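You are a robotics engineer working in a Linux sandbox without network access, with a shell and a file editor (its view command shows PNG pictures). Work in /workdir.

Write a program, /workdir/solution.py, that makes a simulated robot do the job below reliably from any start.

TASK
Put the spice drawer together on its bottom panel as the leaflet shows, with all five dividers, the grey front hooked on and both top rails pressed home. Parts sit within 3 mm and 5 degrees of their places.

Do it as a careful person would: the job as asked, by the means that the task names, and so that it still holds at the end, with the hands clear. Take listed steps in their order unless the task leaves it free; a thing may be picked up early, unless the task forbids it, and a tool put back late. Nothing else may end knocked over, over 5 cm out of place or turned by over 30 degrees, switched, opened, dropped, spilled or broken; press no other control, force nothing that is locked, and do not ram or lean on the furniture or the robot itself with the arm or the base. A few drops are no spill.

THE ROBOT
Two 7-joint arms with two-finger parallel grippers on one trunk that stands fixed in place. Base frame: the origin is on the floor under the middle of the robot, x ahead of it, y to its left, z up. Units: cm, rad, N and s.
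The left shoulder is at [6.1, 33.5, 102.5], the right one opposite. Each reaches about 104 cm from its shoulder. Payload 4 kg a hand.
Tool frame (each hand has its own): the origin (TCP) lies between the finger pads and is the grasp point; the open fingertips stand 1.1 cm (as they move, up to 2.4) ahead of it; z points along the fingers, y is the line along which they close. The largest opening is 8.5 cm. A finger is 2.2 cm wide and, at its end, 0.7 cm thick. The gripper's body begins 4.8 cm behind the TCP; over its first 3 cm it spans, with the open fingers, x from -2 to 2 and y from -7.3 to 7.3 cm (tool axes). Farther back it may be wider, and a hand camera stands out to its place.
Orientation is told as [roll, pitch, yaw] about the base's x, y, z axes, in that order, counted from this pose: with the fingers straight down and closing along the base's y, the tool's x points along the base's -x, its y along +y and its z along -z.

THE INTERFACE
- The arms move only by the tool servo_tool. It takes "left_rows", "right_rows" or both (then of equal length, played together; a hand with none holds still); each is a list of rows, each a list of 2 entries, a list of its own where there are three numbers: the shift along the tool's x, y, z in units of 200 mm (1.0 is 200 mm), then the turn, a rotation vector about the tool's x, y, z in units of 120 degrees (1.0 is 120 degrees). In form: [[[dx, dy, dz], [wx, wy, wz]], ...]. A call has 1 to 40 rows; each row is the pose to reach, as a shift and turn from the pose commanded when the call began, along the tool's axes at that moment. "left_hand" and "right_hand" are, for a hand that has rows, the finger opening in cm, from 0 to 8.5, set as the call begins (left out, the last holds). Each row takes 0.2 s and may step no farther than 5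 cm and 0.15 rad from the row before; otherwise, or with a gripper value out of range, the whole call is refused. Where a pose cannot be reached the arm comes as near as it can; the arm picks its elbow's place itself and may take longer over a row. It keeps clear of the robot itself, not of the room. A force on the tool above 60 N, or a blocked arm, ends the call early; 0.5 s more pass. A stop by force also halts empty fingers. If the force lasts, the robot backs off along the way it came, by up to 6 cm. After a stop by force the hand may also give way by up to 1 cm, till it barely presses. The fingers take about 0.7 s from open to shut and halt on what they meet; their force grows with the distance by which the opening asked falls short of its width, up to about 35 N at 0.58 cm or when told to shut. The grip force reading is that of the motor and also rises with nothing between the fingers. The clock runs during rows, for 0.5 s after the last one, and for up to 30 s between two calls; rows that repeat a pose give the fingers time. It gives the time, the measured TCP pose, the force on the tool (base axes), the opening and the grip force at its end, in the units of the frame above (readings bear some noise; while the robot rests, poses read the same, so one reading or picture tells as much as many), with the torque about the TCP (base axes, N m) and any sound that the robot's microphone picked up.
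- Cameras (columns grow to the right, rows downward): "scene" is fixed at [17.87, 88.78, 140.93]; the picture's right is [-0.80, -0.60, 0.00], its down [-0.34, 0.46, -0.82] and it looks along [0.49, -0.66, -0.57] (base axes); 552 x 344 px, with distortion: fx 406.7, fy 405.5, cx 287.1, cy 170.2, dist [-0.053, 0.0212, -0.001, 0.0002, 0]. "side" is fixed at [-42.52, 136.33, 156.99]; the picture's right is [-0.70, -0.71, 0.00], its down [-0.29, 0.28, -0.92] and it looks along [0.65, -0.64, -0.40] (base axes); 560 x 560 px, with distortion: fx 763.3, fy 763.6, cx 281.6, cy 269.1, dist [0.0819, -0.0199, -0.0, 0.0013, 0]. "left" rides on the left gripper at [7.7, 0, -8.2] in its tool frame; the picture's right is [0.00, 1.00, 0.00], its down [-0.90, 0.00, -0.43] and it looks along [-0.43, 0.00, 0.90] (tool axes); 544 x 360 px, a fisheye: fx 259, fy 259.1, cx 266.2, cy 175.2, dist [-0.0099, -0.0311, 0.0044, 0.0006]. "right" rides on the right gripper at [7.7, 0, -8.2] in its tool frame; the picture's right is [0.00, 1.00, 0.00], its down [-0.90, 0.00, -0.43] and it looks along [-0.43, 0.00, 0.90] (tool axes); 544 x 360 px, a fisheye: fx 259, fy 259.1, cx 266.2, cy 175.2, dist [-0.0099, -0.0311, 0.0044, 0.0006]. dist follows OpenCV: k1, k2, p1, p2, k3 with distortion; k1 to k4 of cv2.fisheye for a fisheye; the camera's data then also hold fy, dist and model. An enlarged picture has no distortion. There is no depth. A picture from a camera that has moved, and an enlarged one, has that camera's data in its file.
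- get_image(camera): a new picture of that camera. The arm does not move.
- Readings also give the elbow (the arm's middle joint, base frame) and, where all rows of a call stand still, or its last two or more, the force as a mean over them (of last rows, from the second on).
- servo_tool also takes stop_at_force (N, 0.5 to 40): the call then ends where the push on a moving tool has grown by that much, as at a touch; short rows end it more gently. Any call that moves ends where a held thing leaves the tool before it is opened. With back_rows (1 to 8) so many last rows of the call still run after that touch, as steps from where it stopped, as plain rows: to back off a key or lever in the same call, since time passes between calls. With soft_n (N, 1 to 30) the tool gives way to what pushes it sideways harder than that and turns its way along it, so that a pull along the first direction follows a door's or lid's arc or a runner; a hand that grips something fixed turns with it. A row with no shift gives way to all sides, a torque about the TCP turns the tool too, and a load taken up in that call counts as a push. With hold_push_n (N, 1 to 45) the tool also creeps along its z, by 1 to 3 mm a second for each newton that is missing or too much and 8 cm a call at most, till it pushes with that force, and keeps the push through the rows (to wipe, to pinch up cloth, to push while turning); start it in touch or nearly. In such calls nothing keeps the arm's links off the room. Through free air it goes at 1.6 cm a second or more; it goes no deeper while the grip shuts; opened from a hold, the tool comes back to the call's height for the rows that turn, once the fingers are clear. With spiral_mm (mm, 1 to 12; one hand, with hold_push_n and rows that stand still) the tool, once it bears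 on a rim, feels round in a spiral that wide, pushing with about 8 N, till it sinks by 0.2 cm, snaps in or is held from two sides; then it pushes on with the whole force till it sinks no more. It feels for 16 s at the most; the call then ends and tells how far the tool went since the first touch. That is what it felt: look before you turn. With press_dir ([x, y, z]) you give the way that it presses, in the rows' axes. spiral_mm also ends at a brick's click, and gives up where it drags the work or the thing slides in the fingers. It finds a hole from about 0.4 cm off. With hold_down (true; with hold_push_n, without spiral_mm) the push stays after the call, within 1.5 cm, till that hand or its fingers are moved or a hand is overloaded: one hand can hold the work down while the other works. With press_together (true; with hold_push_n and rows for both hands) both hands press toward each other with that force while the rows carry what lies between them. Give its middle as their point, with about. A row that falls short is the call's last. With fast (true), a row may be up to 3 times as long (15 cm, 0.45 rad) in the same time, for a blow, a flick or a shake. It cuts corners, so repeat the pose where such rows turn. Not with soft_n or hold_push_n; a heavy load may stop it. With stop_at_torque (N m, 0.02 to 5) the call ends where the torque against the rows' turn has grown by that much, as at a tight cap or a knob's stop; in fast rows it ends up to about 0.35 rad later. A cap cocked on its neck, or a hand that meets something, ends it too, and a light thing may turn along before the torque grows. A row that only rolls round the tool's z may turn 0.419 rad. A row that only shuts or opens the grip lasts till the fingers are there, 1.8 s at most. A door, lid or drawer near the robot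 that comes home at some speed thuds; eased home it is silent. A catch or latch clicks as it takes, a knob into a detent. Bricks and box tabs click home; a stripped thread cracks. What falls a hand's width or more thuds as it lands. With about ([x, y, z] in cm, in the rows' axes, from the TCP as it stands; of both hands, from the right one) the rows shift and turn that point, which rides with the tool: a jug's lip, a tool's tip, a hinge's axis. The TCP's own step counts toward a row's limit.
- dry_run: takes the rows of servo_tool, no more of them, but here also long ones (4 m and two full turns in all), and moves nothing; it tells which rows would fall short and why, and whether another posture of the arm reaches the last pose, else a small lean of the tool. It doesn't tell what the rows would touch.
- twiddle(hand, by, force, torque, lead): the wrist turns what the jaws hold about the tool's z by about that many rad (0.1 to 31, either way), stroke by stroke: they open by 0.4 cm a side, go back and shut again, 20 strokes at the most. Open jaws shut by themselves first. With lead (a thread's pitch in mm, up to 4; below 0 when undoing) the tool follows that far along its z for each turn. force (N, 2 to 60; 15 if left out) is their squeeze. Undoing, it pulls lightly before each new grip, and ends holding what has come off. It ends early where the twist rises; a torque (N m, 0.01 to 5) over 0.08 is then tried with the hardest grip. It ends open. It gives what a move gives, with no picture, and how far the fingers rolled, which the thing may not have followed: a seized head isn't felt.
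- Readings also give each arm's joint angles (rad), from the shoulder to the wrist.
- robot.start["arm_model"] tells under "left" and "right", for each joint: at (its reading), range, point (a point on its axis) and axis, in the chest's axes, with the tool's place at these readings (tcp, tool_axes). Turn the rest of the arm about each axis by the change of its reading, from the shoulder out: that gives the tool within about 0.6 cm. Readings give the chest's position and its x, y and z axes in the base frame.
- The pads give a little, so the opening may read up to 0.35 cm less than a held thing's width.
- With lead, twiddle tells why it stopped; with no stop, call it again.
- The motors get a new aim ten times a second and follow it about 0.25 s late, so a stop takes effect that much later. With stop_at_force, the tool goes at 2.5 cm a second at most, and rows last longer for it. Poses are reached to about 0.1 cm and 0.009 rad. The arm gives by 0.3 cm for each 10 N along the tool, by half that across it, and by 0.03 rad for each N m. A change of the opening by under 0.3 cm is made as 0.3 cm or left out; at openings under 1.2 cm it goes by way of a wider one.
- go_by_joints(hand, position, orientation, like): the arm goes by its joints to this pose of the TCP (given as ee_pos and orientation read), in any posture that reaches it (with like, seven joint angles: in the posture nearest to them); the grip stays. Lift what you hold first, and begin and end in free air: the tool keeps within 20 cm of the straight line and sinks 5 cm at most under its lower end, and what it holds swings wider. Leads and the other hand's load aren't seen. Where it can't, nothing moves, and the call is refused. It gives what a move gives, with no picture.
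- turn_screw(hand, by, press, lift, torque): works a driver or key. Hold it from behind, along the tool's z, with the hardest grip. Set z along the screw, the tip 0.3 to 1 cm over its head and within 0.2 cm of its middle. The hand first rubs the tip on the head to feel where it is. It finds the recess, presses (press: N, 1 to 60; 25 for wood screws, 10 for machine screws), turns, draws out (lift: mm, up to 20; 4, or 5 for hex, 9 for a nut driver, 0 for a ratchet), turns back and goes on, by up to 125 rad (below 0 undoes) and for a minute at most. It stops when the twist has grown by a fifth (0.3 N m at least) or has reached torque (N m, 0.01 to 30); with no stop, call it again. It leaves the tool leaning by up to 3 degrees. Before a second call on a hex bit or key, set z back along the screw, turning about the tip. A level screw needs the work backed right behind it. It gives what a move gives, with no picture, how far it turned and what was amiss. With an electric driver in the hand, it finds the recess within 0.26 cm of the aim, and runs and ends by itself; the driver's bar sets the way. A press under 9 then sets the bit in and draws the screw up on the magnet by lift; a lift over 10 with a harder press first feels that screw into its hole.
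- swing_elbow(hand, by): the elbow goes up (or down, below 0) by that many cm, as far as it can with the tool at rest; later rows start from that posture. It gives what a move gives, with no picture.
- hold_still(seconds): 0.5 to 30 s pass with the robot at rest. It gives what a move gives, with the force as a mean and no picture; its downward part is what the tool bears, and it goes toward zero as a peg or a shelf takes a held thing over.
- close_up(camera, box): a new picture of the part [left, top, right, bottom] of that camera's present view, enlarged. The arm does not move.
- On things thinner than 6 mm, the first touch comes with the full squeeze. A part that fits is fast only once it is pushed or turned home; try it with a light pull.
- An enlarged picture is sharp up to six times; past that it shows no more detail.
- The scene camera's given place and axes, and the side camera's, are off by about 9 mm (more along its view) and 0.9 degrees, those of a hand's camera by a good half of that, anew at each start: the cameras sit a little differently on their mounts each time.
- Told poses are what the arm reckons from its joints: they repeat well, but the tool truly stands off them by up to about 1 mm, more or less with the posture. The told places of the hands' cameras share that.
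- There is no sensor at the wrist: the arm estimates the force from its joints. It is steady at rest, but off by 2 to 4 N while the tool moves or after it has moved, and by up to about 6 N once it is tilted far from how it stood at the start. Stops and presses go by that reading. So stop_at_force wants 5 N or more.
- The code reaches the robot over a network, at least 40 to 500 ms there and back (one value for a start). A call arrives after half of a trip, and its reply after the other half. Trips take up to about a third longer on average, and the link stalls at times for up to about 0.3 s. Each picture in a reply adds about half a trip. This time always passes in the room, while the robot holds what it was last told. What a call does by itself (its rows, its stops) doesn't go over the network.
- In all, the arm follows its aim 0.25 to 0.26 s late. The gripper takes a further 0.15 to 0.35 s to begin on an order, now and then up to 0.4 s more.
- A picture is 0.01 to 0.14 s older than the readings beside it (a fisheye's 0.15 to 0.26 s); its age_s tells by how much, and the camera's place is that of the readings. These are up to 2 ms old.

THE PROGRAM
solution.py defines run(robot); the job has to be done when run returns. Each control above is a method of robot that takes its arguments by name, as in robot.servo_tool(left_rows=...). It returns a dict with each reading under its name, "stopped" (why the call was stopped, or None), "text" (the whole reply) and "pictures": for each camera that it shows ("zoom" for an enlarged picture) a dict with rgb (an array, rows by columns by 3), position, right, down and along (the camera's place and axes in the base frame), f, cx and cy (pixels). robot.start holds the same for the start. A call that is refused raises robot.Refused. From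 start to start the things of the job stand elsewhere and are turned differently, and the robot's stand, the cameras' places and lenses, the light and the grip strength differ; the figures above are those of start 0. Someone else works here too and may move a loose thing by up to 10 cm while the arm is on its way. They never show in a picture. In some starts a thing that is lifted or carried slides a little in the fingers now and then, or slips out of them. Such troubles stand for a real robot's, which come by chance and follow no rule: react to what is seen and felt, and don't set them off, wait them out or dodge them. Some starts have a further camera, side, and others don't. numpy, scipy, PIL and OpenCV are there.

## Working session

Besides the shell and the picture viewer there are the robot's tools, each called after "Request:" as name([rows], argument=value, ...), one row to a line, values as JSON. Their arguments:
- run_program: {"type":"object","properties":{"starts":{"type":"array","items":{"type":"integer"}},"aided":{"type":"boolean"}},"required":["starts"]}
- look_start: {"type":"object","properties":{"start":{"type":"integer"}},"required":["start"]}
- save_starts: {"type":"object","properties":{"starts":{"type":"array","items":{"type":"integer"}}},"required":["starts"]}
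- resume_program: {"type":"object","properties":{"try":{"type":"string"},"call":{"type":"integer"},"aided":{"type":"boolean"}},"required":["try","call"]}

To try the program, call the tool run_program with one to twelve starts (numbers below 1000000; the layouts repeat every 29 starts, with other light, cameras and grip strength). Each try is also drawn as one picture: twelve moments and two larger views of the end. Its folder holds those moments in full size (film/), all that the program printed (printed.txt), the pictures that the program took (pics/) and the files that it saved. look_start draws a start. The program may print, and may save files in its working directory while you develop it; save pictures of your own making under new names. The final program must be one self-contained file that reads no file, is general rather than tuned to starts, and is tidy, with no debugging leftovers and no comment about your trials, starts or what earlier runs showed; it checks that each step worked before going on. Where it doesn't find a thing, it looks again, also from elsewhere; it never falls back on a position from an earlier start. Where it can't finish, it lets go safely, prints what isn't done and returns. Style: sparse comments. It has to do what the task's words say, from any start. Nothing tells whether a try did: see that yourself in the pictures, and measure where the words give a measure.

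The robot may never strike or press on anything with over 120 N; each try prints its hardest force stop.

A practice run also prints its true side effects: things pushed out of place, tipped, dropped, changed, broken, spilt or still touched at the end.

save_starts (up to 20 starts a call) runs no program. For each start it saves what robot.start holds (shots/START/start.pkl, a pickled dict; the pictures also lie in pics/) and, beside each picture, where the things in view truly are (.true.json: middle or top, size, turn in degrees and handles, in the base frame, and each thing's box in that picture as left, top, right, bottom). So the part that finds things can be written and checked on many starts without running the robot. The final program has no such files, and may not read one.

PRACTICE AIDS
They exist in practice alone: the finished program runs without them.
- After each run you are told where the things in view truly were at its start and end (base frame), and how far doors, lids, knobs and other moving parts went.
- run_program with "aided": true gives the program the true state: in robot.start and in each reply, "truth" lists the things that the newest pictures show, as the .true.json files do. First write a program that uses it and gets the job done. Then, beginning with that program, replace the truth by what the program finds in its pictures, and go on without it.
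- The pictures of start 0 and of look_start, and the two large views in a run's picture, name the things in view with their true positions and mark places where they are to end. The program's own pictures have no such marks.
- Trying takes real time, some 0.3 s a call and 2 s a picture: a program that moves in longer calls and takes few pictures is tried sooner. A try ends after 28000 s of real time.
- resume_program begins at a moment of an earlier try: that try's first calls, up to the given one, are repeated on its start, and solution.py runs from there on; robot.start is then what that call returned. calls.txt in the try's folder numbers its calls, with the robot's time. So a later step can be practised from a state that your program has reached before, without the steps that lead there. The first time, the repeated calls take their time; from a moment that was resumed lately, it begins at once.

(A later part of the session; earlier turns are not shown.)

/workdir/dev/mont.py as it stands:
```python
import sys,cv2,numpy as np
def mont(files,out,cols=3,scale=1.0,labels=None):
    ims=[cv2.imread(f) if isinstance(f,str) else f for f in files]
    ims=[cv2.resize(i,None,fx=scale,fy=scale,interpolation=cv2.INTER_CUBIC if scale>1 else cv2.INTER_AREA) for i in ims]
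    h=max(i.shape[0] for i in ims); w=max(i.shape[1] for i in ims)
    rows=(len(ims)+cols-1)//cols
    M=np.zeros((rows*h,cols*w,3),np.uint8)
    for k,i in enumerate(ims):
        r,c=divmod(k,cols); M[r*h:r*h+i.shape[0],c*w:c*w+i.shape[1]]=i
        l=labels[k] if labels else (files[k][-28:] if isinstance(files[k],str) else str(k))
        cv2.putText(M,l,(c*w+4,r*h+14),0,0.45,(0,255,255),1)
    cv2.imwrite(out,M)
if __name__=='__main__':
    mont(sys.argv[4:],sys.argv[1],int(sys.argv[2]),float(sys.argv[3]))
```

```bash
cd /workdir; cat src/c_vision.py src/d_arms.py
```

```text
class Node:
    """A rigid transform, and how far it may lie from its first value (per axis; 0 fixes the axis)."""

    def __init__(self, T, sigma=(0,) * 6):
        self.T = np.array(T)
        self.loosen(sigma)

    def loosen(self, sigma):
        self.prior, self.sigma = self.T.copy(), np.array(sigma, float)


class Chained:
    chain = ()

    @property
    def T(self):
        T = np.eye(4)
        for node in self.chain:
            T = T @ node.T
        return T


class Body(Chained):
    def __init__(self, shape, chain, kind=None):
        self.shape, self.chain, self.kind = shape, list(chain), kind
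        self.home, self.seat, self.bad_grasps = None, None, []


def camera_pose(picture):
    axes = np.array([picture["right"], picture["down"], picture["along"]]).T
    return frame(picture["position"], Rotation.from_matrix(axes).as_matrix())


class View(Chained):
    def __init__(self, picture, chain, screens=()):
        self.picture, self.chain, self.screens = picture, list(chain), list(screens)
        self.rgb = np.asarray(picture["rgb"], np.float32)
        self.size = np.array(self.rgb.shape[1::-1])

    def pixels(self, P):
        """Pixels of points given in the camera's own axes."""
        p = self.picture
        k = p.get("dist")
        if p.get("model") == "fisheye":
            r = np.hypot(P[..., 0], P[..., 1]) + 1e-9
            a = np.minimum(np.arctan2(r, P[..., 2]), 1.5)
            xy = P[..., :2] * (a * (1 + k[0] * a**2 + k[1] * a**4 + k[2] * a**6 + k[3] * a**8) / r)[..., None]
        else:
            xy = P[..., :2] / np.maximum(P[..., 2:], 1e-3)
            if k is not None:
                r2 = np.minimum((xy**2).sum(-1, keepdims=True), 1.5)
                xy = xy * (1 + k[0] * r2 + k[1] * r2**2)
        return xy * [p["f"], p.get("fy", p["f"])] + [p["cx"], p["cy"]]

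    def project(self, P):
        return self.pixels(apply(inv(self.T), P))

    def sees(self, P, bodies=(), border=3):
        T = self.T
        local = apply(inv(T), P)
        uv = self.pixels(local)
        ok = (uv > border).all(1) & (uv < self.size - 1 - border).all(1) & (unit(local)[:, 2] > 0.5)
        for body in list(bodies) + self.screens:
            back = inv(body.T)
            ok[ok] = ~body.shape.hits(apply(back, T[:3, 3]), apply(back, P[ok]))
        return ok

    def sample(self, image, uv):
        uv = uv.astype(np.float32)
        return cv2.remap(image, uv[..., 0], uv[..., 1], cv2.INTER_LINEAR, borderMode=cv2.BORDER_REPLICATE)


class Edges:
    """The visible edge points of a body in a view, with the picture's contrast across each of them."""
    HALF = 24

    def __init__(self, view, body, scene, reach):
        self.view, self.body = view, body
        shape, T, C = body.shape, body.T, view.T
        P, normals = apply(T, shape.points), shape.normals @ T[:3, :3].T
        facing = np.einsum("ijk,ik->ij", normals, unit(C[:3, 3] - P))
        ok = facing.max(1) > 0.12
        ok[ok] = view.sees(P[ok] + 0.03 * normals[ok].sum(1), scene)
        D = shape.along @ T[:3, :3].T
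        tangent = view.project(P + D / 2) - view.project(P - D / 2)
        scale = view.picture["f"] / np.linalg.norm(P - C[:3, 3], axis=1)
        length = np.linalg.norm(tangent, axis=1)
        ok &= length > 0.2 * scale * np.linalg.norm(D, axis=1)
        self.index = np.flatnonzero(ok)
        self.n = len(self.index)
        if not self.n:
            return
        self.local, self.scale, self.facing, tangent = shape.points[ok], scale[ok], facing[ok], tangent[ok]
        self.uv = view.project(P[ok])
        self.normal = unit(tangent[:, ::-1] * [-1, 1])
        self.pitch = max(0.5, reach * np.median(self.scale) / self.HALF)
        offsets = np.arange(-self.HALF - 1, self.HALF + 2) * self.pitch
        line = self.uv[:, None] + offsets[:, None] * self.normal[:, None]
        image = cv2.GaussianBlur(view.rgb, (0, 0), max(0.7, 0.7 * self.pitch))
        profile = sum(view.sample(image, line + t * tangent[:, None]) for t in np.linspace(-0.4, 0.4, 5)) / 5
        slope = (profile[:, 2:] - profile[:, :-2]) * max(1, 1 / self.pitch)
        grey = slope.mean(-1, keepdims=True)
        c = np.sqrt(grey[..., 0] ** 2 + 3 * ((slope - grey) ** 2).sum(-1))
        contrast = c[:, 1:-1] / (profile[:, 2:-2].mean(-1) + 25)
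        peak = (c[:, 1:-1] >= c[:, :-2]) & (c[:, 1:-1] > c[:, 2:]) & (contrast > 0.025)
        bend = np.minimum(c[:, :-2] - 2 * c[:, 1:-1] + c[:, 2:], -1e-6)
        self.peak_at = offsets[2:-2] + self.pitch * np.clip(0.5 * (c[:, :-2] - c[:, 2:]) / bend, -0.5, 0.5)
        self.peak = np.where(peak, contrast / (contrast + 0.12), 0)

    def shift(self):
        """How far each point has moved across its edge since the contrast was read (px)."""
        return ((self.view.project(apply(self.body.T, self.local)) - self.uv) * self.normal).sum(1)

    def jacobians(self):
        view = self.view
        P = apply(self.body.T, self.local)
        uv = view.project(P)
        pull = np.stack([((view.project(P + 0.01 * e) - uv) * self.normal).sum(1) / 0.01 for e in np.eye(3)], 1)
        found = {}
        for chain, sign in ((self.body.chain, 1), (view.chain, -1)):
            T = np.eye(4)
            for node in chain:
                T = T @ node.T
                if node.sigma.any():
                    g = sign * pull @ T[:3, :3]
                    found[node] = found.get(node, 0) + np.c_[g, np.cross(apply(inv(T), P), g)]
        return found

    def match(self, width):
        """Distance to the likeliest contrast peak (px) and its weight, for a tolerance in cm."""
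        miss = self.peak_at - self.shift()[:, None]
        tolerance = np.maximum(width * self.scale, 0.8)[:, None]
        like = self.peak * np.exp(-0.5 * (miss / tolerance) ** 2)
        best = like.argmax(1)[:, None]
        return np.take_along_axis(miss, best, 1)[:, 0], np.take_along_axis(like, best, 1)[:, 0]


def read_edges(views, bodies, scene, reach):
    scene = list(dict.fromkeys(list(bodies) + list(scene)))
    found = (Edges(v, b, scene, reach) for v in views for b in bodies)
    return [e for e in found if e.n]


def fit(views, bodies, scene=(), widths=(0.2, 0.1, 0.05, 0.035)):
    """Moves all loose nodes until the bodies' edges lie on the pictures' edges. Returns the nodes' covariances."""
    covariance = {}
    for width in widths:
        edges = read_edges(views, bodies, scene, 3.5 * width)
        nodes = list(dict.fromkeys(n for x in list(views) + list(bodies) for n in x.chain if n.sigma.any()))
        if not nodes:
            break
        slot = {node: slice(6 * i, 6 * i + 6) for i, node in enumerate(nodes)}
        stiffness = np.concatenate([np.maximum(n.sigma, 1e-6) ** -2.0 for n in nodes])
        rows = []
        for e in edges:
            J = np.zeros((e.n, 6 * len(nodes)))
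            for node, block in e.jacobians().items():
                J[:, slot[node]] = block
            rows.append(J)
        for _ in range(5):
            H = np.diag(stiffness)
            g = -stiffness * np.concatenate([twist(inv(n.prior) @ n.T) for n in nodes])
            for e, J in zip(edges, rows):
                miss, weight = e.match(width)
                weight = weight / (1.0 + (0.04 * e.scale) ** 2)
                H += J.T @ (J * weight[:, None])
                g += J.T @ (weight * miss)
            step = np.linalg.solve(H, g)
            for node in nodes:
                node.T = node.T @ pose(step[slot[node]][:3], step[slot[node]][3:])
        full = np.linalg.inv(H)
        covariance = {node: full[slot[node], slot[node]] for node in nodes}
    return covariance


def support(views, bodies, scene=(), width=0.05):
    """The share of the bodies' visible edges that lie on contrast peaks; each axis of a body counts alike."""
    edges = read_edges(views, bodies, scene, 0.25)
    if sum(e.n for e in edges) < 12:
        return 0.0
    like = np.minimum(np.concatenate([e.match(width)[1] for e in edges]) / 0.4, 1)
    axis = np.concatenate([e.body.shape.along[e.index].argmax(1) for e in edges])
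    counts = np.bincount(axis, minlength=3)
    weights = np.minimum(counts, 8) * [1, 1, 0.5]
    return float(np.bincount(axis, like, 3) / np.maximum(counts, 1) @ weights / weights.sum())


# Limits for the distance from shoulder to wrist.
MAX_STRETCH, EASY_STRETCH, MIN_STRETCH = 72.3, 69.0, 33.0


class Trouble(Exception):
    pass


class Slipped(Trouble):
    """The held part has slid in the fingers, or out of them."""


class Missing(Trouble):
    """A loose part is not where it was seen."""


class Kinematics:
    def __init__(self, model, chest):
        self.rest, self.limits = np.array(model["at"]), np.array(model["range"])
        self.points, self.axes = apply(chest, model["point"]), unit(model["axis"]) @ chest[:3, :3].T
        self.tool = chest @ frame(model["tcp"], Rotation.from_matrix(np.array(model["tool_axes"]).T).as_matrix())
        self.skew = np.array([np.cross(np.eye(3), a) for a in self.axes])
        self.skew2 = self.skew @ self.skew
        self.shoulder = np.r_[self.points[0, :2], self.points[1, 2]]
        self.wrist = apply(inv(self.tool), self.points[5])

    def forward(self, q):
        """The tool's pose, and each joint's point and axis."""
        d = (q - self.rest)[:, None, None]
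        turns = np.eye(3) + np.sin(d) * self.skew + (1 - np.cos(d)) * self.skew2
        R, t, points, axes = np.eye(3), np.zeros(3), np.empty((7, 3)), np.empty((7, 3))
        for i in range(7):
            points[i], axes[i] = R @ self.points[i] + t, R @ self.axes[i]
            R = R @ turns[i]
            t = points[i] - R @ self.points[i]
        return frame(t, R) @ self.tool, points, axes

    def stretch(self, T):
        return np.linalg.norm(apply(T, self.wrist) - self.shoulder)

    def solve(self, T, q, settle=0, margin=0.15):
        """Joint angles for T near q, or None. The first settle steps also bring the elbow up."""
        for k in range(settle + 25):
            now, points, axes = self.forward(q)
            error = np.r_[(T[:3, 3] - now[:3, 3]) / 30, cv2.Rodrigues(T[:3, :3] @ now[:3, :3].T)[0].ravel()]
            if k >= settle and np.linalg.norm(error) < 1e-3:
                return q
            J = np.r_[np.cross(axes, now[:3, 3] - points).T / 30, axes.T]
            back = J.T @ np.linalg.inv(J @ J.T + 1e-3 * np.eye(6))
            step = back @ error
            if k < settle:
                step[2] -= 0.7 * q[2]
                step -= back @ (J @ step - error)
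            q = np.clip(q + step * min(1, 0.5 / (np.abs(step).max() + 1e-9)),
                        self.limits[:, 0] + margin, self.limits[:, 1] - margin)
        return None

    def posture(self, T):
        """Elbow-up joint angles for T, or None."""
        if not MIN_STRETCH - 3 < self.stretch(T) < MAX_STRETCH:
            return None
        way = apply(T, self.wrist) - self.shoulder
        q = np.array([math.atan2(way[1], way[0]) * np.sign(self.axes[0, 2]), 0.7, 0, 1.3, 0, 0.9, 0])
        spin = inv(self.forward(q)[0]) @ T
        turn = math.atan2(spin[1, 0] - spin[0, 1], spin[0, 0] + spin[1, 1]) * (self.axes[6] @ self.tool[:3, 2])
        for wrist in (turn, turn - math.copysign(2 * math.pi, turn)):
            q[6] = np.clip(wrist, -2.8, 2.8)
            found = self.solve(T, q, settle=10)
            if found is not None:
                return found
        return None


def blend(A, B, t):
    d = twist(inv(A) @ B)
    return A @ pose(t * d[:3], t * d[3:])


def densify(start, poses, pace, turn=0.13):
    rows = []
    for T in poses:
        d = twist(inv(start) @ T)
        n = max(1, math.ceil(max(np.linalg.norm(d[:3]) / pace, np.linalg.norm(d[3:]) / turn)))
        rows += [blend(start, T, k / n) for k in range(1, n + 1)]
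        start = T
    return rows


class Arm:
    def __init__(self, robot, hand, readings):
        self.robot, self.hand, self.readings = robot, hand, readings
        start = robot.start
        chest = frame(start["chest position"], np.array(start["chest axes"]).T)
        self.kin = Kinematics(start["arm_model"][hand], chest)
        self.lens = View(start["pictures"][hand], [])
        self.told_mount = inv(frame(self.T[:3, 3], self.kin.tool[:3, :3])) @ camera_pose(start["pictures"][hand])
        self.mount = Node(self.told_mount, (0.5, 0.5, 0.5, 0.01, 0.01, 0.01))
        self.aim = self.T
        self.other, self.calibrated, self.load, self.snaps = None, False, None, 0

    def read(self, name):
        return np.array(self.readings[f"{self.hand}_{name}"], float)

    @property
    def T(self):
        return frame(self.read("ee_pos"), Rotation.from_euler("xyz", self.read("orientation")).as_matrix() @ DOWN)

    @property
    def q(self):
        return self.read("joint angles")

    @property
    def hold(self):
        """The held part's pose in the tool's axes."""
        return self.load.chain[1].T

    @property
    def opening(self):
        return float(self.read("grip_width"))

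    def note(self, reply):
        self.readings.update(reply)
        self.snaps += any(line.startswith("heard") and "snap" in line for line in reply["text"].splitlines())
        if self.load and self.opening < THICK[self.load.kind] - 0.35:
            part, self.load, self.aim = self.load, None, self.T
            raise Slipped(f"the {part.kind} slipped out of the {self.hand} hand")
        return reply

    def play(self, rows, grip=None, **options):
        """Plays poses as servo rows. Returns why the arm stopped or fell short, or None."""
        while rows:
            steps = [twist(inv(self.aim) @ T) for T in rows[:40]]
            n = next((i for i, d in enumerate(steps) if np.linalg.norm(d[3:]) > 2.8), len(steps))
            call = {self.hand + "_rows": [[list(d[:3] / 20), list(d[3:] * 1.5 / math.pi)] for d in steps[:n]]}
            if grip is not None:
                call[self.hand + "_hand"], grip = float(grip), None
            reply = self.note(self.robot.servo_tool(**call, **options))
            self.aim, rows = rows[n - 1], rows[n:]
            short = [line for line in reply["text"].splitlines() if line.startswith(self.hand + " hand")]
            if reply["stopped"] or short or "hold_push_n" in options:
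                self.aim = self.T
            if reply["stopped"] or short:
                return reply["stopped"] or short[0]
        return None

    def move(self, *poses, grip=None, pace=4.0, **options):
        return self.play(densify(self.aim, poses, pace), grip, **options)

    def go(self, *poses, grip=None, pace=4.0):
        """Moves through free air, and makes sure that the tool got there."""
        for _ in range(3):
            why = self.move(*poses, grip=grip, pace=pace)
            miss = twist(inv(self.T) @ poses[-1])
            shift, turn = np.linalg.norm(miss[:3]), np.linalg.norm(miss[3:])
            if shift < 0.12 and turn < 0.012:
                self.aim = blend(self.aim, self.T, 0.15)
                return
            if why and (shift > 2 or turn > 0.1) and (len(poses) > 1 or "left the tool" not in why):
                break
            self.aim, poses = self.T, poses[-1:]
        if shift > 0.3 or turn > 0.03:
            raise Trouble(f"the {self.hand} arm did not arrive ({why})")

    def grip(self, opening):
        self.play([self.aim] * 5, opening)

    def jump(self, T):
        """Goes to T by the joints, into the usual posture. Returns whether the robot took that."""
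        q, angles = self.kin.posture(T), Rotation.from_matrix(T[:3, :3] @ DOWN).as_euler("xyz")
        try:
            self.note(self.robot.go_by_joints(hand=self.hand, position=T[:3, 3].tolist(), orientation=angles.tolist(),
                                              **({} if q is None else {"like": q.tolist()})))
        except self.robot.Refused:
            return False
        self.aim = self.T
        return True

    def drawn_in(self, T, limit=EASY_STRETCH):
        """T, shifted level toward the shoulder or away from it until the arm reaches it with ease."""
        way = apply(T, self.kin.wrist) - self.kin.shoulder
        near, far = (math.sqrt(max(stretch**2 - way[2] ** 2, 400)) for stretch in (MIN_STRETCH, limit))
        return pose(np.r_[np.clip(np.linalg.norm(way[:2]), near, far) * unit(way[:2]) - way[:2], 0]) @ T

    def follows(self, rows):
        """The postures along the rows, if the arm can follow them from where it stands."""
        q, postures = self.q, []
        for T in rows:
            q = self.kin.solve(T, q, settle=1, margin=0.08)
            if q is None:
                return None
            postures.append(q)
        return postures

    def swing(self, A, B, long_way, lead):
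        """Poses from A to B. The tool turns about the vertical one way or the other, ahead of its shift by lead."""
        spin = B[:3, :3] @ A[:3, :3].T
        yaw = math.atan2(spin[1, 0] - spin[0, 1], spin[0, 0] + spin[1, 1])
        yaw -= math.copysign(2 * math.pi, yaw) * long_way
        unturned = frame(B[:3, 3], flat(0, 0, 0, -yaw)[:3, :3] @ B[:3, :3])
        poses = []
        for t in np.linspace(0, 1, 3 + int(abs(yaw) / 0.4 + np.linalg.norm(B[:3, 3] - A[:3, 3]) / 12))[1:]:
            T = blend(A, unturned, t - lead * t * (1 - t))
            turn = flat(0, 0, 0, yaw * (t + lead * t * (1 - t)))
            poses.append(self.drawn_in(frame(T[:3, 3], turn[:3, :3] @ T[:3, :3])))
        return poses

    def travel(self, before, after, grip=None):
        """Goes through the poses before, across in free air, and through the poses after."""
        A = before[-1] if before else self.aim
        goal, routes = self.kin.posture(after[-1]), []
        for long_way, lead in itertools.product((False, True), (0, 1, -1)):
            poses = list(before) + self.swing(A, after[0], long_way, lead) + list(after)
            postures = self.follows(densify(self.aim, poses, 8, 0.3))
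            if postures and (goal is None or np.abs(postures[-1] - goal).max() < 1.5):
                return self.go(*poses, grip=grip)
            routes += [poses] * bool(postures)
        if not (routes and self.load):
            rise = 12 if self.load else 5
            self.go(*before, self.drawn_in(raised(A, rise)), grip=grip)
            if self.jump(self.drawn_in(raised(after[0], rise))):
                return self.go(*after)
        if not routes:
            raise Trouble(f"the {self.hand} arm finds no way there")
        self.go(*routes[0], grip=grip)

    def look(self, points=None, sigma=(0,) * 6):
        """A view from the hand's camera: the whole picture, or an enlargement of the part that holds the points."""
        if points is None:
            picture = self.robot.get_image(camera=self.hand)["pictures"][self.hand]
        else:
            uv = self.lens.pixels(apply(inv(self.T @ self.mount.T), points))
            low = np.clip(uv.min(0) - 6, 0, self.lens.size - 50)
            high = np.clip(uv.max(0) + 6, low + 50, self.lens.size)
            picture = self.robot.close_up(camera=self.hand, box=[int(v) for v in (*low, *high)])["pictures"]["zoom"]
        tool = Node(camera_pose(picture) @ inv(self.told_mount), sigma)
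        return View(picture, [tool, self.mount], [
            Body(gripper_shape(self.opening), [tool]),
            Body(gripper_shape(self.other.opening, whole=True), [Node(self.other.T)])])
```

```bash
cd /workdir; cat src/e_find.py src/f_plan.py; cat dev/dbg.py dev/build.sh dev/tr.sh dev/sub.py
```

```text
# Warmth (log of red over blue) and lightness of each part's top, counted from those of the bench.
TINT = {"panel": (0.3, 0.25), "side": (0.28, 0.27), "end": (0.28, 0.27), "dark": (0.56, -0.43),
        "light": (0.57, 0.14), "rail": (0.6, -0.42), "front": (0.04, 0.24)}


def tints(view):
    logs = np.log(view.rgb + 8)
    both = np.dstack([logs[..., 0] - logs[..., 2], logs.mean(-1)])
    greyish = (both[..., 1] > 4.2) & (np.abs(both[..., 0]) < 0.2)
    return both - (np.median(both[greyish], 0) if greyish.mean() > 0.05 else np.float32([0, 5.1]))


def tint_match(both, glare, kind):
    """How like the part's colour each pixel is. Where the picture is overexposed, it may read too low."""
    off = (both - np.float32(TINT[kind])) / np.float32([0.17, 0.24])
    return np.exp(-0.5 * (np.where(glare[..., None], np.maximum(off, 0), off) ** 4).sum(-1))


def from_above(view, image, z, step, radius):
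    """The image as it would look from above if all lay at height z, the part of it in sight, and its middle."""
    middle = view.T[:2, 3] + 6 * view.T[:2, 2] - 4 * view.T[:2, 1]
    ticks = np.arange(-round(radius / step), round(radius / step) + 1) * step
    grid = np.dstack([*np.meshgrid(middle[0] + ticks, middle[1] + ticks), np.full((len(ticks),) * 2, z)])
    few = grid[::4, ::4]
    seen = view.sees(few.reshape(-1, 3)).reshape(few.shape[:2]).astype(np.float32)
    return view.sample(image, view.project(grid)), cv2.resize(seen, grid.shape[:2]), middle


def rectangles(view, kind, z, length, width, count):
    """Places (x, y, yaw) where the picture shows a level rectangle of this size and the part's tint at height z."""
    step = 0.2 if width < 10 else 0.4
    image, seen, middle = from_above(view, np.dstack([tints(view), view.rgb[..., 0]]), z, step, 38)
    image, glare = image[..., :2].copy(), image[..., 2] > 246
    dx, dy = (cv2.Sobel(image, cv2.CV_32F, *d) / 8 for d in ((1, 0), (0, 1)))
    power = (dx**2 + dy**2).sum(-1) + 0.025**2
    straight, diagonal = (dx**2 - dy**2).sum(-1) / power * seen, 2 * (dx * dy).sum(-1) / power * seen
    colour = tint_match(image, glare, kind) * seen + 0.5 * (1 - seen)
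    size = image.shape[0]
    long, wide = round(length / step), max(1, round(width / step))
    a, b = round(length / 2 / step), width / 2 / step
    found = []
    for yaw in np.arange(0, math.pi, 0.03):
        turn = cv2.getRotationMatrix2D(((size - 1) / 2,) * 2, math.degrees(yaw), 1)
        across = cv2.warpAffine(straight * math.cos(2 * yaw) + diagonal * math.sin(2 * yaw), turn, (size, size))
        hidden = 0.35 * (1 - cv2.warpAffine(seen, turn, (size, size)))
        lines = np.maximum(-across, hidden)
        flanks = cv2.dilate(cv2.blur(lines, (long - 3, 1)), np.ones((2, 1)))
        beyond = cv2.blur(lines, (round(1.2 / step), 1))
        tips = cv2.dilate(cv2.blur(np.maximum(across, hidden), (1, max(1, wide - 2))), np.ones((1, 3)))
        up, down, past = math.ceil(b), -math.floor(b), a + round(0.9 / step)
        score = np.minimum(np.roll(flanks, up, 0), np.roll(flanks, down, 0))
        score += 0.35 * (np.roll(tips, a, 1) + np.roll(tips, -a, 1))
        beyond = np.minimum(np.roll(beyond, round(b), 0), np.roll(beyond, -round(b), 0))
        score -= 0.15 * (np.roll(beyond, past, 1) + np.roll(beyond, -past, 1))
        score *= cv2.blur(cv2.warpAffine(colour, turn, (size, size)), (long - 3, max(1, wide - 2)))
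        peaks = np.argwhere((score > 0.45) & (score == cv2.dilate(score, np.ones((5, 9)))))
        for row, column in peaks:
            place = apply(flat(*middle, 0, yaw), np.array([column - (size - 1) / 2, row - (size - 1) / 2, 0]) * step)
            found.append((score[row, column], place[0], place[1], yaw))
    kept = []
    for _, x, y, yaw in sorted(found, reverse=True):
        offsets = [apply(inv(flat(k[0], k[1], 0, k[2])), (x, y, 0)) for k in kept]
        if not any(abs(d[0]) < 1.2 and abs(d[1]) < 0.5 + width / 4 and abs(math.sin(yaw - k[2])) < 0.2
                   for d, k in zip(offsets, kept)):
            kept.append((x, y, yaw))
        if len(kept) == count:
            break
    return kept


def top_only(shape, z):
    top = copy.copy(shape)
    keep = shape.points[:, 2] > z
    top.points, top.along, top.normals = shape.points[keep], shape.along[keep], shape.normals[keep]
    return top


def overlap(a, b):
    return (b.shape.distance(apply(inv(b.T) @ a.T, a.shape.points[::3])) < 0.15).mean() > 0.15


def standing(views, kind, floor, scene, count):
    """Upright parts of one kind with their undersides near the height floor, each with its score, best first."""
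    shape = SHAPES[kind]
    outline = top_only(shape, HEIGHT[kind] - 0.8) if kind in ("side", "end", "dark", "light") else shape
    turns = {"side": (0, 2), "end": (0, 2), "front": (0, 2), "panel": (0, 1)}.get(kind, (0,))
    found = []
    for view in views:
        for x, y, yaw in rectangles(view, kind, floor + HEIGHT[kind], 2 * shape.hi[0], THICK[kind], count):
            for turn in turns:
                T = flat(x, y, floor, yaw + turn * math.pi / 2)
                if any(np.abs(twist(inv(T) @ b.T) * [1, 2, 0, 0, 0, 10]).max() < 0.5 for _, b in found):
                    continue
                body = Body(outline, [Node(T, (0.4, 0.3, 0.7 if kind == "panel" else 0.1, 0, 0, 0.02))], kind)
                near = [v for v in views if v is view or np.linalg.norm(v.T[:2, 3] - (x, y)) < 26]
                fit(near, [body], scene, widths=(0.5, 0.25, 0.1, 0.05) if kind == "panel" else (0.2, 0.1, 0.05))
                found.append((support(near, [body], scene), body))
                body.shape = shape
    return sorted(found, key=lambda f: -f[0])


QUARTER = math.pi / 2
# Places on the panel, in the order of the leaflet. The front takes either of its two.
SEATS = {
    "side": [flat(0, s * SIDE_Y, PANEL_TOP, (1 + s) * QUARTER) for s in SIGNS],
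    "end": [flat(s * END_X, 0, PANEL_TOP, s * QUARTER) for s in SIGNS],
    "dark": [flat(0, y, PANEL_TOP) for y in DARK_Y],
    "light": [flat(x, 0, PANEL_TOP, QUARTER) for x in LIGHT_X],
    "front": [flat(s * FRONT_X, 0, 0.25, s * QUARTER) for s in SIGNS],
    "rail": [flat(0, s * SIDE_Y, PANEL_TOP + WALL) for s in SIGNS],
}
COUNT = {"side": 2, "end": 2, "dark": 2, "light": 3, "front": 1, "rail": 2}
# How far above its seat a part first meets the others, and which of them guide it.
ENTRY = {"side": 1.2, "end": 5.6, "dark": 5.6, "light": 5.6, "front": 1.4, "rail": 0.8}
GUIDE = {"side": None, "end": "side", "dark": "end", "light": "side", "front": "end", "rail": "side"}
RACKED, RACK_FLOOR, RACK_TOP = ("side", "end", "dark", "light"), 0.8, 2.2
RACK = Shape([], [span((-12.5, 12.5), (-1.9, 1.9), (0, RACK_TOP))])

Move = collections.namedtuple("Move", "cost arm part goal grasp")


def hand_pose(p, heading, tilt):
    """The fingers point down and, by tilt, toward the heading; the camera rides on that side."""
    c, s = math.cos(tilt), math.sin(tilt)
    return flat(*p, heading) @ frame((0, 0, 0), np.array([[c, 0, s], [0, -1, 0], [s, 0, -c]]))


@functools.cache
def grasps(arm, kind):
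    """Costs and tool poses of the grasps on a part's upper edge. The camera should see the part's far end."""
    costs, poses = [], []
    for s, tilt, ahead in itertools.product(SIGNS, (0.4, 0.55, 0.7, 0.85), (0,) if kind == "light" else (-2.5, 0, 2.5)):
        z = HEIGHT[kind] + 0.7 * (kind == "front")
        if kind == "rail":
            z = 0.2 + fingertip(THICK[kind]) * math.cos(tilt) + 1.1 * math.sin(tilt)
        G = hand_pose((s * (ahead - 1.3 * math.sin(tilt)), 0, z), (1 - s) * QUARTER, tilt)
        row = arm.lens.pixels(apply(inv(G @ arm.told_mount), (s * SHAPES[kind].hi[0], 0, HEIGHT[kind])))[1]
        costs.append(10 * (tilt - 0.6) ** 2 + 0.3 * abs(ahead) + np.clip((14 - row) / 6, 0, 5))
        poses.append(G)
    return np.array(costs), np.array(poses)


def strain(arm, T, rise):
    """What it costs the arm to work between each of the poses T and a pose above it."""
    way = T[:, :3, :3] @ arm.kin.wrist + T[:, :3, 3] - arm.kin.shoulder
    low, high = np.linalg.norm(way, axis=1), np.linalg.norm(way + (0, 0, rise), axis=1)
    stretch = np.maximum(low, high)
    turn = np.arccos(np.clip((unit(T[:, :2, 0]) * unit(way[:, :2])).sum(1), -1, 1))
    cost = np.maximum(stretch - 64, 0) ** 2 / 30 + np.maximum(stretch - 69.5, 0) ** 2 + np.maximum(turn - 1.5, 0) ** 2
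    return np.where((stretch > MAX_STRETCH) | (low < MIN_STRETCH), np.inf, cost)


def moves(arms, part, goal):
    """For each arm and each way round that the part fits: the arm, the goal, and the costs and poses of the grasps."""
    for arm in arms:
        costs, G = grasps(arm, part.kind)
        costs = costs + strain(arm, part.T @ G, 4) / 3 + (0 if arm.calibrated else 1)
        for bad in part.bad_grasps:
            costs = costs + 2 * (np.abs(G - bad)[:, :3, :3].max((1, 2)) < 0.05)
        for turn in (0, math.pi) if part.kind in ("dark", "light", "rail") else (0,):
            turned = goal @ flat(0, 0, 0, turn)
            yield arm, turned, costs + strain(arm, turned @ G, ENTRY[part.kind] + 0.6), G


def best_move(arms, part, goal):
    """The easiest way for one arm to take the part and set it at the goal, or None."""
    options = [Move(cost, arm, part, turned, G) for arm, turned, costs, poses in moves(arms, part, goal)
               for cost, G in zip(costs, poses) if cost < math.inf]
    for move in sorted(options, key=lambda m: m.cost)[:30]:
        poses = [part.T, raised(part.T, 4), move.goal, raised(move.goal, ENTRY[part.kind] + 0.6)]
        if all(move.arm.kin.posture(T @ move.grasp) is not None for T in poses):
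            return move
    return None


def share_out(arms, parts, goals):
    """Moves that take the parts to the goals, as many as can be and the hardest first."""
    table = [[best_move(arms, part, goal) for goal in goals] for part in parts]
    plans = [[table[i][j] for i, j in zip(some, order) if table[i][j]]
             for some in itertools.combinations(range(len(parts)), min(len(parts), len(goals)))
             for order in itertools.permutations(range(len(goals)), len(some))]
    return sorted(min(plans, key=lambda plan: (-len(plan), sum(m.cost for m in plan))), key=lambda m: -m.cost)


def room(shape, T, obstacles):
    """The least gap between the lower edges of a shape at T and the obstacles."""
    P = apply(T, shape.points[shape.points[:, 2] < 0.1][::2] + (0, 0, 1))
    return min([b.shape.distance(apply(inv(b.T), P)).min() for b in obstacles], default=9.0)


def working_place(arms, T, parts, seats, obstacles):
    """Where to slide the panel so that the parts can be brought to their seats and the front has room."""

    def effort(kind, goal):
        costs = [c.min() for part in parts if part.kind == kind for _, _, c, _ in moves(arms, part, goal)]
        crowding = max(1.2 - room(SHAPES[kind], goal, obstacles), 0) if kind == "front" else 0
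        return min(costs + [30]) + 12 * crowding if costs else 0

    def cost(shift):
        there = pose(shift) @ T
        gaps = [room(SHAPES["panel"], pose(t * np.array(shift)) @ T, obstacles) for t in (0, 0.33, 0.67, 1)]
        work = sum((min if kind == "front" else max)(effort(kind, there @ seat) for seat in free)
                   for kind, free in seats.items() if free)
        return work + 15 * max(min(1.2, gaps[0]) - min(gaps), 0) + 0.7 * np.linalg.norm(shift) + any(shift)

    return pose(min(itertools.product(range(0, -15, -1), range(-5, 6), (0,)), key=cost)) @ T


# ---------------- development only ----------------
import pickle, time, traceback, os, sys
np.set_printoptions(precision=3, suppress=True, linewidth=220, legacy='1.25')
_KIND = {'drawer bottom': 'panel', 'drawer side': 'side', 'drawer end': 'end', 'dark divider': 'dark', 'light divider': 'light', 'walnut top rail': 'rail', 'grey shaker front': 'front'}
_OUT = [sys.stdout]
def log(*a):
    print(*a, file=_OUT[0], flush=True)

def _pack(reply):
    r = dict(reply)
    r['pictures'] = {k: {**p, 'rgb': cv2.imencode('.png', np.asarray(p['rgb'], np.uint8), [cv2.IMWRITE_PNG_COMPRESSION, 1])[1]} for k, p in (reply.get('pictures') or {}).items()}
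    return r

def _unpack(r):
    r = dict(r)
    r['pictures'] = {k: {**p, 'rgb': cv2.imdecode(p['rgb'], 1)} for k, p in r['pictures'].items()}
    return r

def read_log(path):
    out = []
    with open(path, 'rb') as f:
        while True:
            try: out.append(pickle.load(f))
            except (EOFError, pickle.UnpicklingError): return out

class EndOfLog(BaseException):
    pass

class Recorder:
    def __init__(self, robot, replay=None, upto=10**9, record=True):
        self.robot, self.n = robot, 0
        self.Refused = robot.Refused if robot else type('Refused', (Exception,), {})
        self.past = read_log(replay)[:upto + 1] if replay else []
        self.start = _unpack(self.past[0][2]) if replay else robot.start
        self.file = open('log.pkl', 'wb') if record else None
        self.truth = []
        self.write('start', {}, self.start)
    def write(self, name, args, reply):
        if self.file:
            pickle.dump((name, args, _pack(reply) if isinstance(reply, dict) else reply), self.file); self.file.flush()
        if isinstance(reply, dict):
            self.t = reply.get('t', getattr(self, 't', 0))
            if reply.get('truth') and reply.get('pictures'): self.truth = reply['truth']
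            heard = [l for l in reply['text'].splitlines() if l.startswith('heard') or l.startswith(('left hand', 'right hand'))]
            if heard or (reply['stopped'] and 'as much as was asked' not in reply['stopped']):
                log(f"    !! call {self.n} {name}: {reply['stopped']} {heard}")
    def __getattr__(self, name):
        def call(**args):
            self.n += 1
            if self.n < len(self.past):
                was, _, reply = self.past[self.n]
                if was != name: raise EndOfLog(f'replay diverged at {self.n}: {was} vs {name}')
                reply = _unpack(reply) if isinstance(reply, dict) else reply
            elif self.robot is None:
                raise EndOfLog('end of log')
            else:
                try: reply = getattr(self.robot, name)(**args)
                except self.Refused as e: reply = str(e)
            self.write(name, args, reply)
            if isinstance(reply, str):
                log('    !! refused', name, reply); raise self.Refused(reply)
            return reply
        return call

def _desc(a):
    if isinstance(a, Arm): return a.hand
    if isinstance(a, Body): return f"{a.kind}@{a.T[:3, 3].round(2)}/{math.degrees(yaw_of(a.T)):.1f}"
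    if isinstance(a, Move): return f"{a.arm.hand} {_desc(a.part)} -> {_desc(a.goal)} cost {a.cost:.1f} G {a.grasp[:3, 3].round(1)} tilt {math.acos(-a.grasp[2, 2]):.2f}"
    if isinstance(a, np.ndarray) and a.shape == (4, 4): return f"{a[:3, 3].round(2)}/{math.degrees(yaw_of(a)):.1f}"
    if isinstance(a, (list, tuple)): return '(' + ','.join(_desc(x) for x in a) + ')'
    if isinstance(a, View): return 'view'
    if isinstance(a, float): return f'{a:.3f}'
    return str(a)

def _trace(cls, name, extra=None, before=False):
    f = getattr(cls, name, None)
    if f is None: return
    def g(self, *a, **k):
        R = self.arms[0].robot
        n0 = R.n
        head = f"{name}({', '.join(_desc(x) for x in a)})"
        if before: log(f"[{R.n} t={R.t:.0f}] {head} ...")
        try:
            r = f(self, *a, **k)
        except Trouble as e:
            log(f"  [{n0}-{R.n}] {head} RAISED {type(e).__name__}: {e}"); raise
        if not before or r is not None or extra:
            log(f"  [{n0}-{R.n}] {head} -> {_desc(r)} {extra(self, *a) if extra else ''}")
        return r
    setattr(cls, name, g)

def _true(job, kinds=None, near=None):
    out = []
    for t in job.arms[0].robot.truth:
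        k = _KIND.get(t['name'])
        if k and (kinds is None or k in kinds) and (near is None or np.hypot(*(np.array(t['centre'][:2]) - near[:2])) < 2.5):
            out.append(f"{k}{t['centre']}/{t['yaw']:.0f}/t{t['tilt']}/z{t['foot_top_z']}")
    return ' '.join(out)

MM = np.array([10, 10, 10, 1000, 1000, 1000])
def _hold(job, arm, *a):
    p = arm.load
    return f"hold {(twist(inv(p.chain[1].prior) @ p.chain[1].T) * MM).round(1)} base {(twist(inv(job.base.prior) @ job.base.T) * MM).round(1)}"
def _state(job, arm, *a):
    return f"F {arm.read('ft_force')} M {arm.read('torque')} w {arm.opening}"

_trace(Job, 'fit_next', before=True)
_trace(Job, 'make_room', before=True)
_trace(Job, 'put_back', before=True)
_trace(Job, 'find_drawer', lambda j: f"{_desc(j.panel)} true {_true(j, ['panel'])}")
_trace(Job, 'calibrate', lambda j, a: f"{twist(inv(a.told_mount) @ a.mount.T)} {_desc(j.panel)}")
_trace(Job, 'view_of')
_trace(Job, 'plan')
_trace(Job, 'confirm', lambda j, p, v: f"{_desc(p)} {support([v], [p], j.scene):.2f} true {_true(j, [p.kind], p.T[:3, 3])}")
_trace(Job, 'take', _state)
_trace(Job, 'sight', _hold)
_trace(Job, 'settle', lambda j, a, g: (twist(inv(g) @ a.T @ a.load.chain[1].T) * MM).round(1))
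_trace(Job, 'sink', lambda j, a, g: f"miss {(twist(inv(g) @ a.T @ a.hold) * MM).round(1)} " + _state(j, a))
_trace(Job, 'enter', lambda j, a, s: f"miss {(twist(inv(j.target(a.load.kind, s)) @ a.T @ a.hold) * MM).round(1)} " + _state(j, a))
_trace(Job, 'slide', lambda j, a, v: f"{support(v, [a.load], j.scene):.2f} {a.load.T[:3, 3].round(2)} true {_true(j, [a.load.kind], a.load.T[:3, 3])}")
_trace(Job, 'recover')
_trace(Job, 'locate')
_trace(Job, 'push', _state)
_trace(Job, 'check', lambda j, a, p, *r: f"{(twist(inv(j.base.T @ p.seat) @ p.T) * MM).round(1)} true {_true(j, [p.kind], p.T[:3, 3])} {_true(j, ['panel'])}")
_search = Job.search
def _logged_search(self, kinds, *a):
    had = list(self.loose)
    try: _search(self, kinds, *a)
    finally:
        if had != self.loose: log('  found', _desc([b for b in self.loose if b not in had]))
Job.search = _logged_search
_standing = standing
def standing(views, kind, *a):
    r = _standing(views, kind, *a)
    log('      cand', kind, ' '.join(f"{s:.2f}@{b.T[0,3]:.0f},{b.T[1,3]:.0f}/{math.degrees(yaw_of(b.T)):.0f}" for s, b in r[:6]))
    return r

_run = run
RESUME = None
def run(robot):
    _OUT[0] = open('trace.txt', 'w')
    R = Recorder(robot, *(RESUME or ()))
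    try: _run(R)
    except Exception: log(traceback.format_exc()); print(traceback.format_exc()[-600:])
    print('calls', R.n, 't', R.t)
#!/bin/bash
# usage: build.sh extra files...
cd /workdir
cat src/[a-z]_*.py "$@" > solution.py
python3 -c "import ast;ast.parse(open('solution.py').read())" && wc -l solution.py
#!/bin/bash
# usage: tr.sh run from to  : trace lines whose first call number lies in the range
python3 - "$@" <<'P'
import sys,re
f=sys.argv[1]; lo,hi=int(sys.argv[2]),int(sys.argv[3]); n=0; last=None
for l in open(f'/workdir/runs/{f}/trace.txt'):
    m=re.search(r'\[(\d+)(?:-(\d+))?|call (\d+)',l[:20])
    if m: n=int(m.group(2) or m.group(1) or m.group(3))
    if lo<=n<=hi and l!=last: print(re.sub(r' +',' ',l.rstrip())[:int(sys.argv[4]) if len(sys.argv)>4 else 210])
    last=l
P
def sub(f,a,b):
    f='/workdir/src/'+f
    s=open(f).read(); assert s.count(a)==1,(f,a,s.count(a)); open(f,'w').write(s.replace(a,b))
def cut(f,a,b,new):
    f='/workdir/src/'+f
    s=open(f).read(); i=s.index(a); j=s.index(b,i) if b else len(s); open(f,'w').write(s[:i]+new+s[j:])
```

```bash
cd /workdir; ls runs | tail -30; for s in 100 101 102 106 107 108 111 112 113 114 115 116; do echo == $s; cat runs/017_start$s/printed.txt | cut -c1-110 | head -20; done
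```

```text
014_start55
014_start56
015_start58
015_start61
015_start68
015_start71
016_start100
016_start101
016_start102
016_start103
016_start104
016_start105
016_start106
016_start107
016_start108
016_start109
016_start110
016_start111
017_start100
017_start101
017_start102
017_start106
017_start107
017_start108
017_start111
017_start112
017_start113
017_start114
017_start115
017_start116
== 100
Trying again: the light is not where it was.
The drawer is assembled.
calls 425 t 652.1
== 101
Trying again: the dark slipped out of the left hand.
Trying again: the dark is not where it was.
Trying again: the dark is not where it was.
Trying again: the dark is not where it was.
Trying again: the fingers did not close on the dark.
Trying again: the light sticks above its seat.
The drawer is assembled.
calls 619 t 1023.2
== 102
Trying again: the dark sticks above its seat.
Trying again: the dark sticks above its seat.
The drawer is assembled.
calls 613 t 1138.1
== 106
Trying again: the dark slipped out of the left hand.
Trying again: the dark sticks above its seat.
Trying again: the dark is not where it was.
Trying again: the right arm did not arrive (stopped in row 22 (right hand): the force on the tool passed its l
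Trying again: the right arm did not arrive (stopped in row 20 (right hand): the arm was blocked (hand on somet
Trying again: the right arm did not arrive (stopped in row 1 (right hand): the arm was blocked (hand on someth
Trying again: the right arm did not arrive (stopped in row 1 (right hand): the arm was blocked (hand on someth
Trying again: the right arm did not arrive (stopped in row 1 (right hand): the arm was blocked (hand on someth
Trying again: the right arm did not arrive (stopped in row 19 (right hand): the force on the tool passed its l
Not done: the dark could not be fitted. Still to fit: 1 dark, 3 light, 1 front, 2 rail.
calls 356 t 586.0
== 107
Trying again: the dark sticks above its seat.
Trying again: the dark sticks above its seat.
Trying again: the dark sticks above its seat.
Trying again: the light sticks above its seat.
Trying again: the light sticks above its seat.
Trying again: the drawer is not where it was.
The drawer is assembled.
calls 902 t 1473.2
== 108
Trying again: the dark sticks above its seat.
The drawer is assembled.
calls 534 t 748.2
== 111
Trying again: the side slid in the fingers.
Trying again: the light slipped out of the left hand.
The drawer is assembled.
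calls 428 t 667.5
== 112
Trying again: the fingers did not close on the rail.
Trying again: the fingers met something on their way to the rail.
Trying again: the fingers met something on their way to the rail.
Trying again: the fingers met something on their way to the rail.
Trying again: the fingers met something on their way to the rail.
Trying again: the fingers met something on their way to the rail.
Trying again: the fingers met something on their way to the rail.
Trying again: the fingers met something on their way to the rail.
Trying again: the fingers met something on their way to the rail.
Trying again: the fingers met something on their way to the rail.
Not done: the rail could not be fitted. Still to fit: 2 rail.
calls 462 t 676.5
== 113
Trying again: the dark sticks above its seat.
Trying again: the fingers did not close on the rail.
The drawer is assembled.
calls 466 t 701.7
== 114
Trying again: the dark sticks above its seat.
Trying again: the light sticks above its seat.
Trying again: the light sticks above its seat.
Trying again: the light is not where it was.
Trying again: the light sticks above its seat.
Trying again: the light sticks above its seat.
Trying again: the fingers met something on their way to the rail.
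The drawer is assembled.
calls 851 t 1235.5
== 115
Trying again: the side slid in the fingers.
The drawer is assembled.
calls 395 t 562.1
== 116
Trying again: the left arm finds no way there.
The drawer is assembled.
calls 525 t 798.0
```

```bash
cd /workdir; cat dev/replay.py dev/calls.py dev/pics.py; ls dev; du -sh runs; df -h . | tail -1
```

```text
# usage: replay.py run_folder [upto] ; replays the log offline with the present sources
import glob,sys
for f in sorted(glob.glob('/workdir/src/[a-z]_*.py'))+['/workdir/dev/dbg.py']: exec(compile(open(f).read(),f,'exec'))
sys.path.insert(0,'/workdir/dev')
from mont import mont
def overlay(view,bodies,scene=(),up=1,width=0.05):
    im=cv2.resize(view.rgb[:,:,::-1].astype(np.uint8),None,fx=up,fy=up,interpolation=cv2.INTER_CUBIC)
    for e in read_edges([view],bodies,scene,0.25):
        m,w=e.match(width)
        for uv,n,ww in zip(e.uv,e.normal,w):
            t=np.array([n[1],-n[0]])*2.0/up
            a=((uv-t+0.5)*up-0.5)*16; b=((uv+t+0.5)*up-0.5)*16
            cv2.line(im,tuple(map(int,a)),tuple(map(int,b)),(0,255,0) if ww>0.2 else (0,0,255),1,cv2.LINE_AA,4)
    return im
VIEWS={}
_look=Arm.look
def look(self,*a,**k):
    v=_look(self,*a,**k); VIEWS[self.robot.n]=v
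    for n in sorted(VIEWS)[:-12]: del VIEWS[n]
    return v
Arm.look=look
def replay(folder,upto=10**9,quiet=False):
    if quiet: _OUT[0]=open('/dev/null','w')
    R=Recorder(None,folder+'/log.pkl',upto,record=False)
    job=Job(R)
    try: job.assemble()
    except (EndOfLog,Trouble) as e: print('ended:',repr(e))
    _OUT[0]=sys.stdout
    return job
if __name__=='__main__' and len(sys.argv)>1 and sys.argv[0].endswith('replay.py'):
    job=replay(sys.argv[1],*[int(a) for a in sys.argv[2:3]])
# usage: calls.py run_folder from to
import sys,pickle,numpy as np
L=[]
with open(sys.argv[1]+'/log.pkl','rb') as f:
    while True:
        try: L.append(pickle.load(f))
        except Exception: break
for n in range(int(sys.argv[2]),min(int(sys.argv[3])+1,len(L))):
    name,a,r=L[n]
    if not isinstance(r,dict): print(n,name,a,r); continue
    h='right' if 'right_rows' in a or a.get('hand')=='right' or a.get('camera')=='right' else 'left'
    o={k:(len(v) if k.endswith('rows') else np.round(v,2).tolist() if isinstance(v,(list,float)) else v) for k,v in a.items()}
    g=lambda k:r.get(h+'_'+k)
    print(n,f"{r.get('t')}",name[:5],o,g('ee_pos'),g('orientation'),'F',g('ft_force'),'w',g('grip_width'),*( [g('joint angles')] if len(sys.argv)>4 else []),(r['stopped'] or '')[:60])
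# usage: pics.py run_folder cols scale call numbers...  -> view/m.png
import sys,pickle,cv2
sys.path.insert(0,'/workdir/dev')
from mont import mont
L=[]
with open(sys.argv[1]+'/log.pkl','rb') as f:
    while True:
        try: L.append(pickle.load(f))
        except Exception: break
want=[]
for a in sys.argv[4:]:
    lo,_,hi=a.partition('-'); want+=range(int(lo),min(int(hi or lo),len(L)-1)+1)
ims,labels=[],[]
for n in want:
    r=L[n][2]
    if isinstance(r,dict):
        for k,p in r['pictures'].items():
            ims.append(cv2.imdecode(p['rgb'],1)[:,:,::-1].copy()); labels.append(f'{n} {k}')
mont(ims,'/workdir/view/m.png',int(sys.argv[2]),float(sys.argv[3]),labels); print(labels)
aid.py
base.py
build.sh
calls.py
data.py
dbg.py
ex1.py
geo.pkl
geomfit.py
mont.py
pics.py
replay.py
src_016
sub.py
summ.py
t1.py
t10.py
t11.py
t12.py
t13.py
t14.py
t2.py
t3.py
t4.py
t5.py
t6.py
t7.py
t8.py
t9.py
tools.py
tr.sh
x1.py
x2.py
x3.py
x4.py
2.5G	runs
/dev/vda        252G  4.0G   78G   5% /
```

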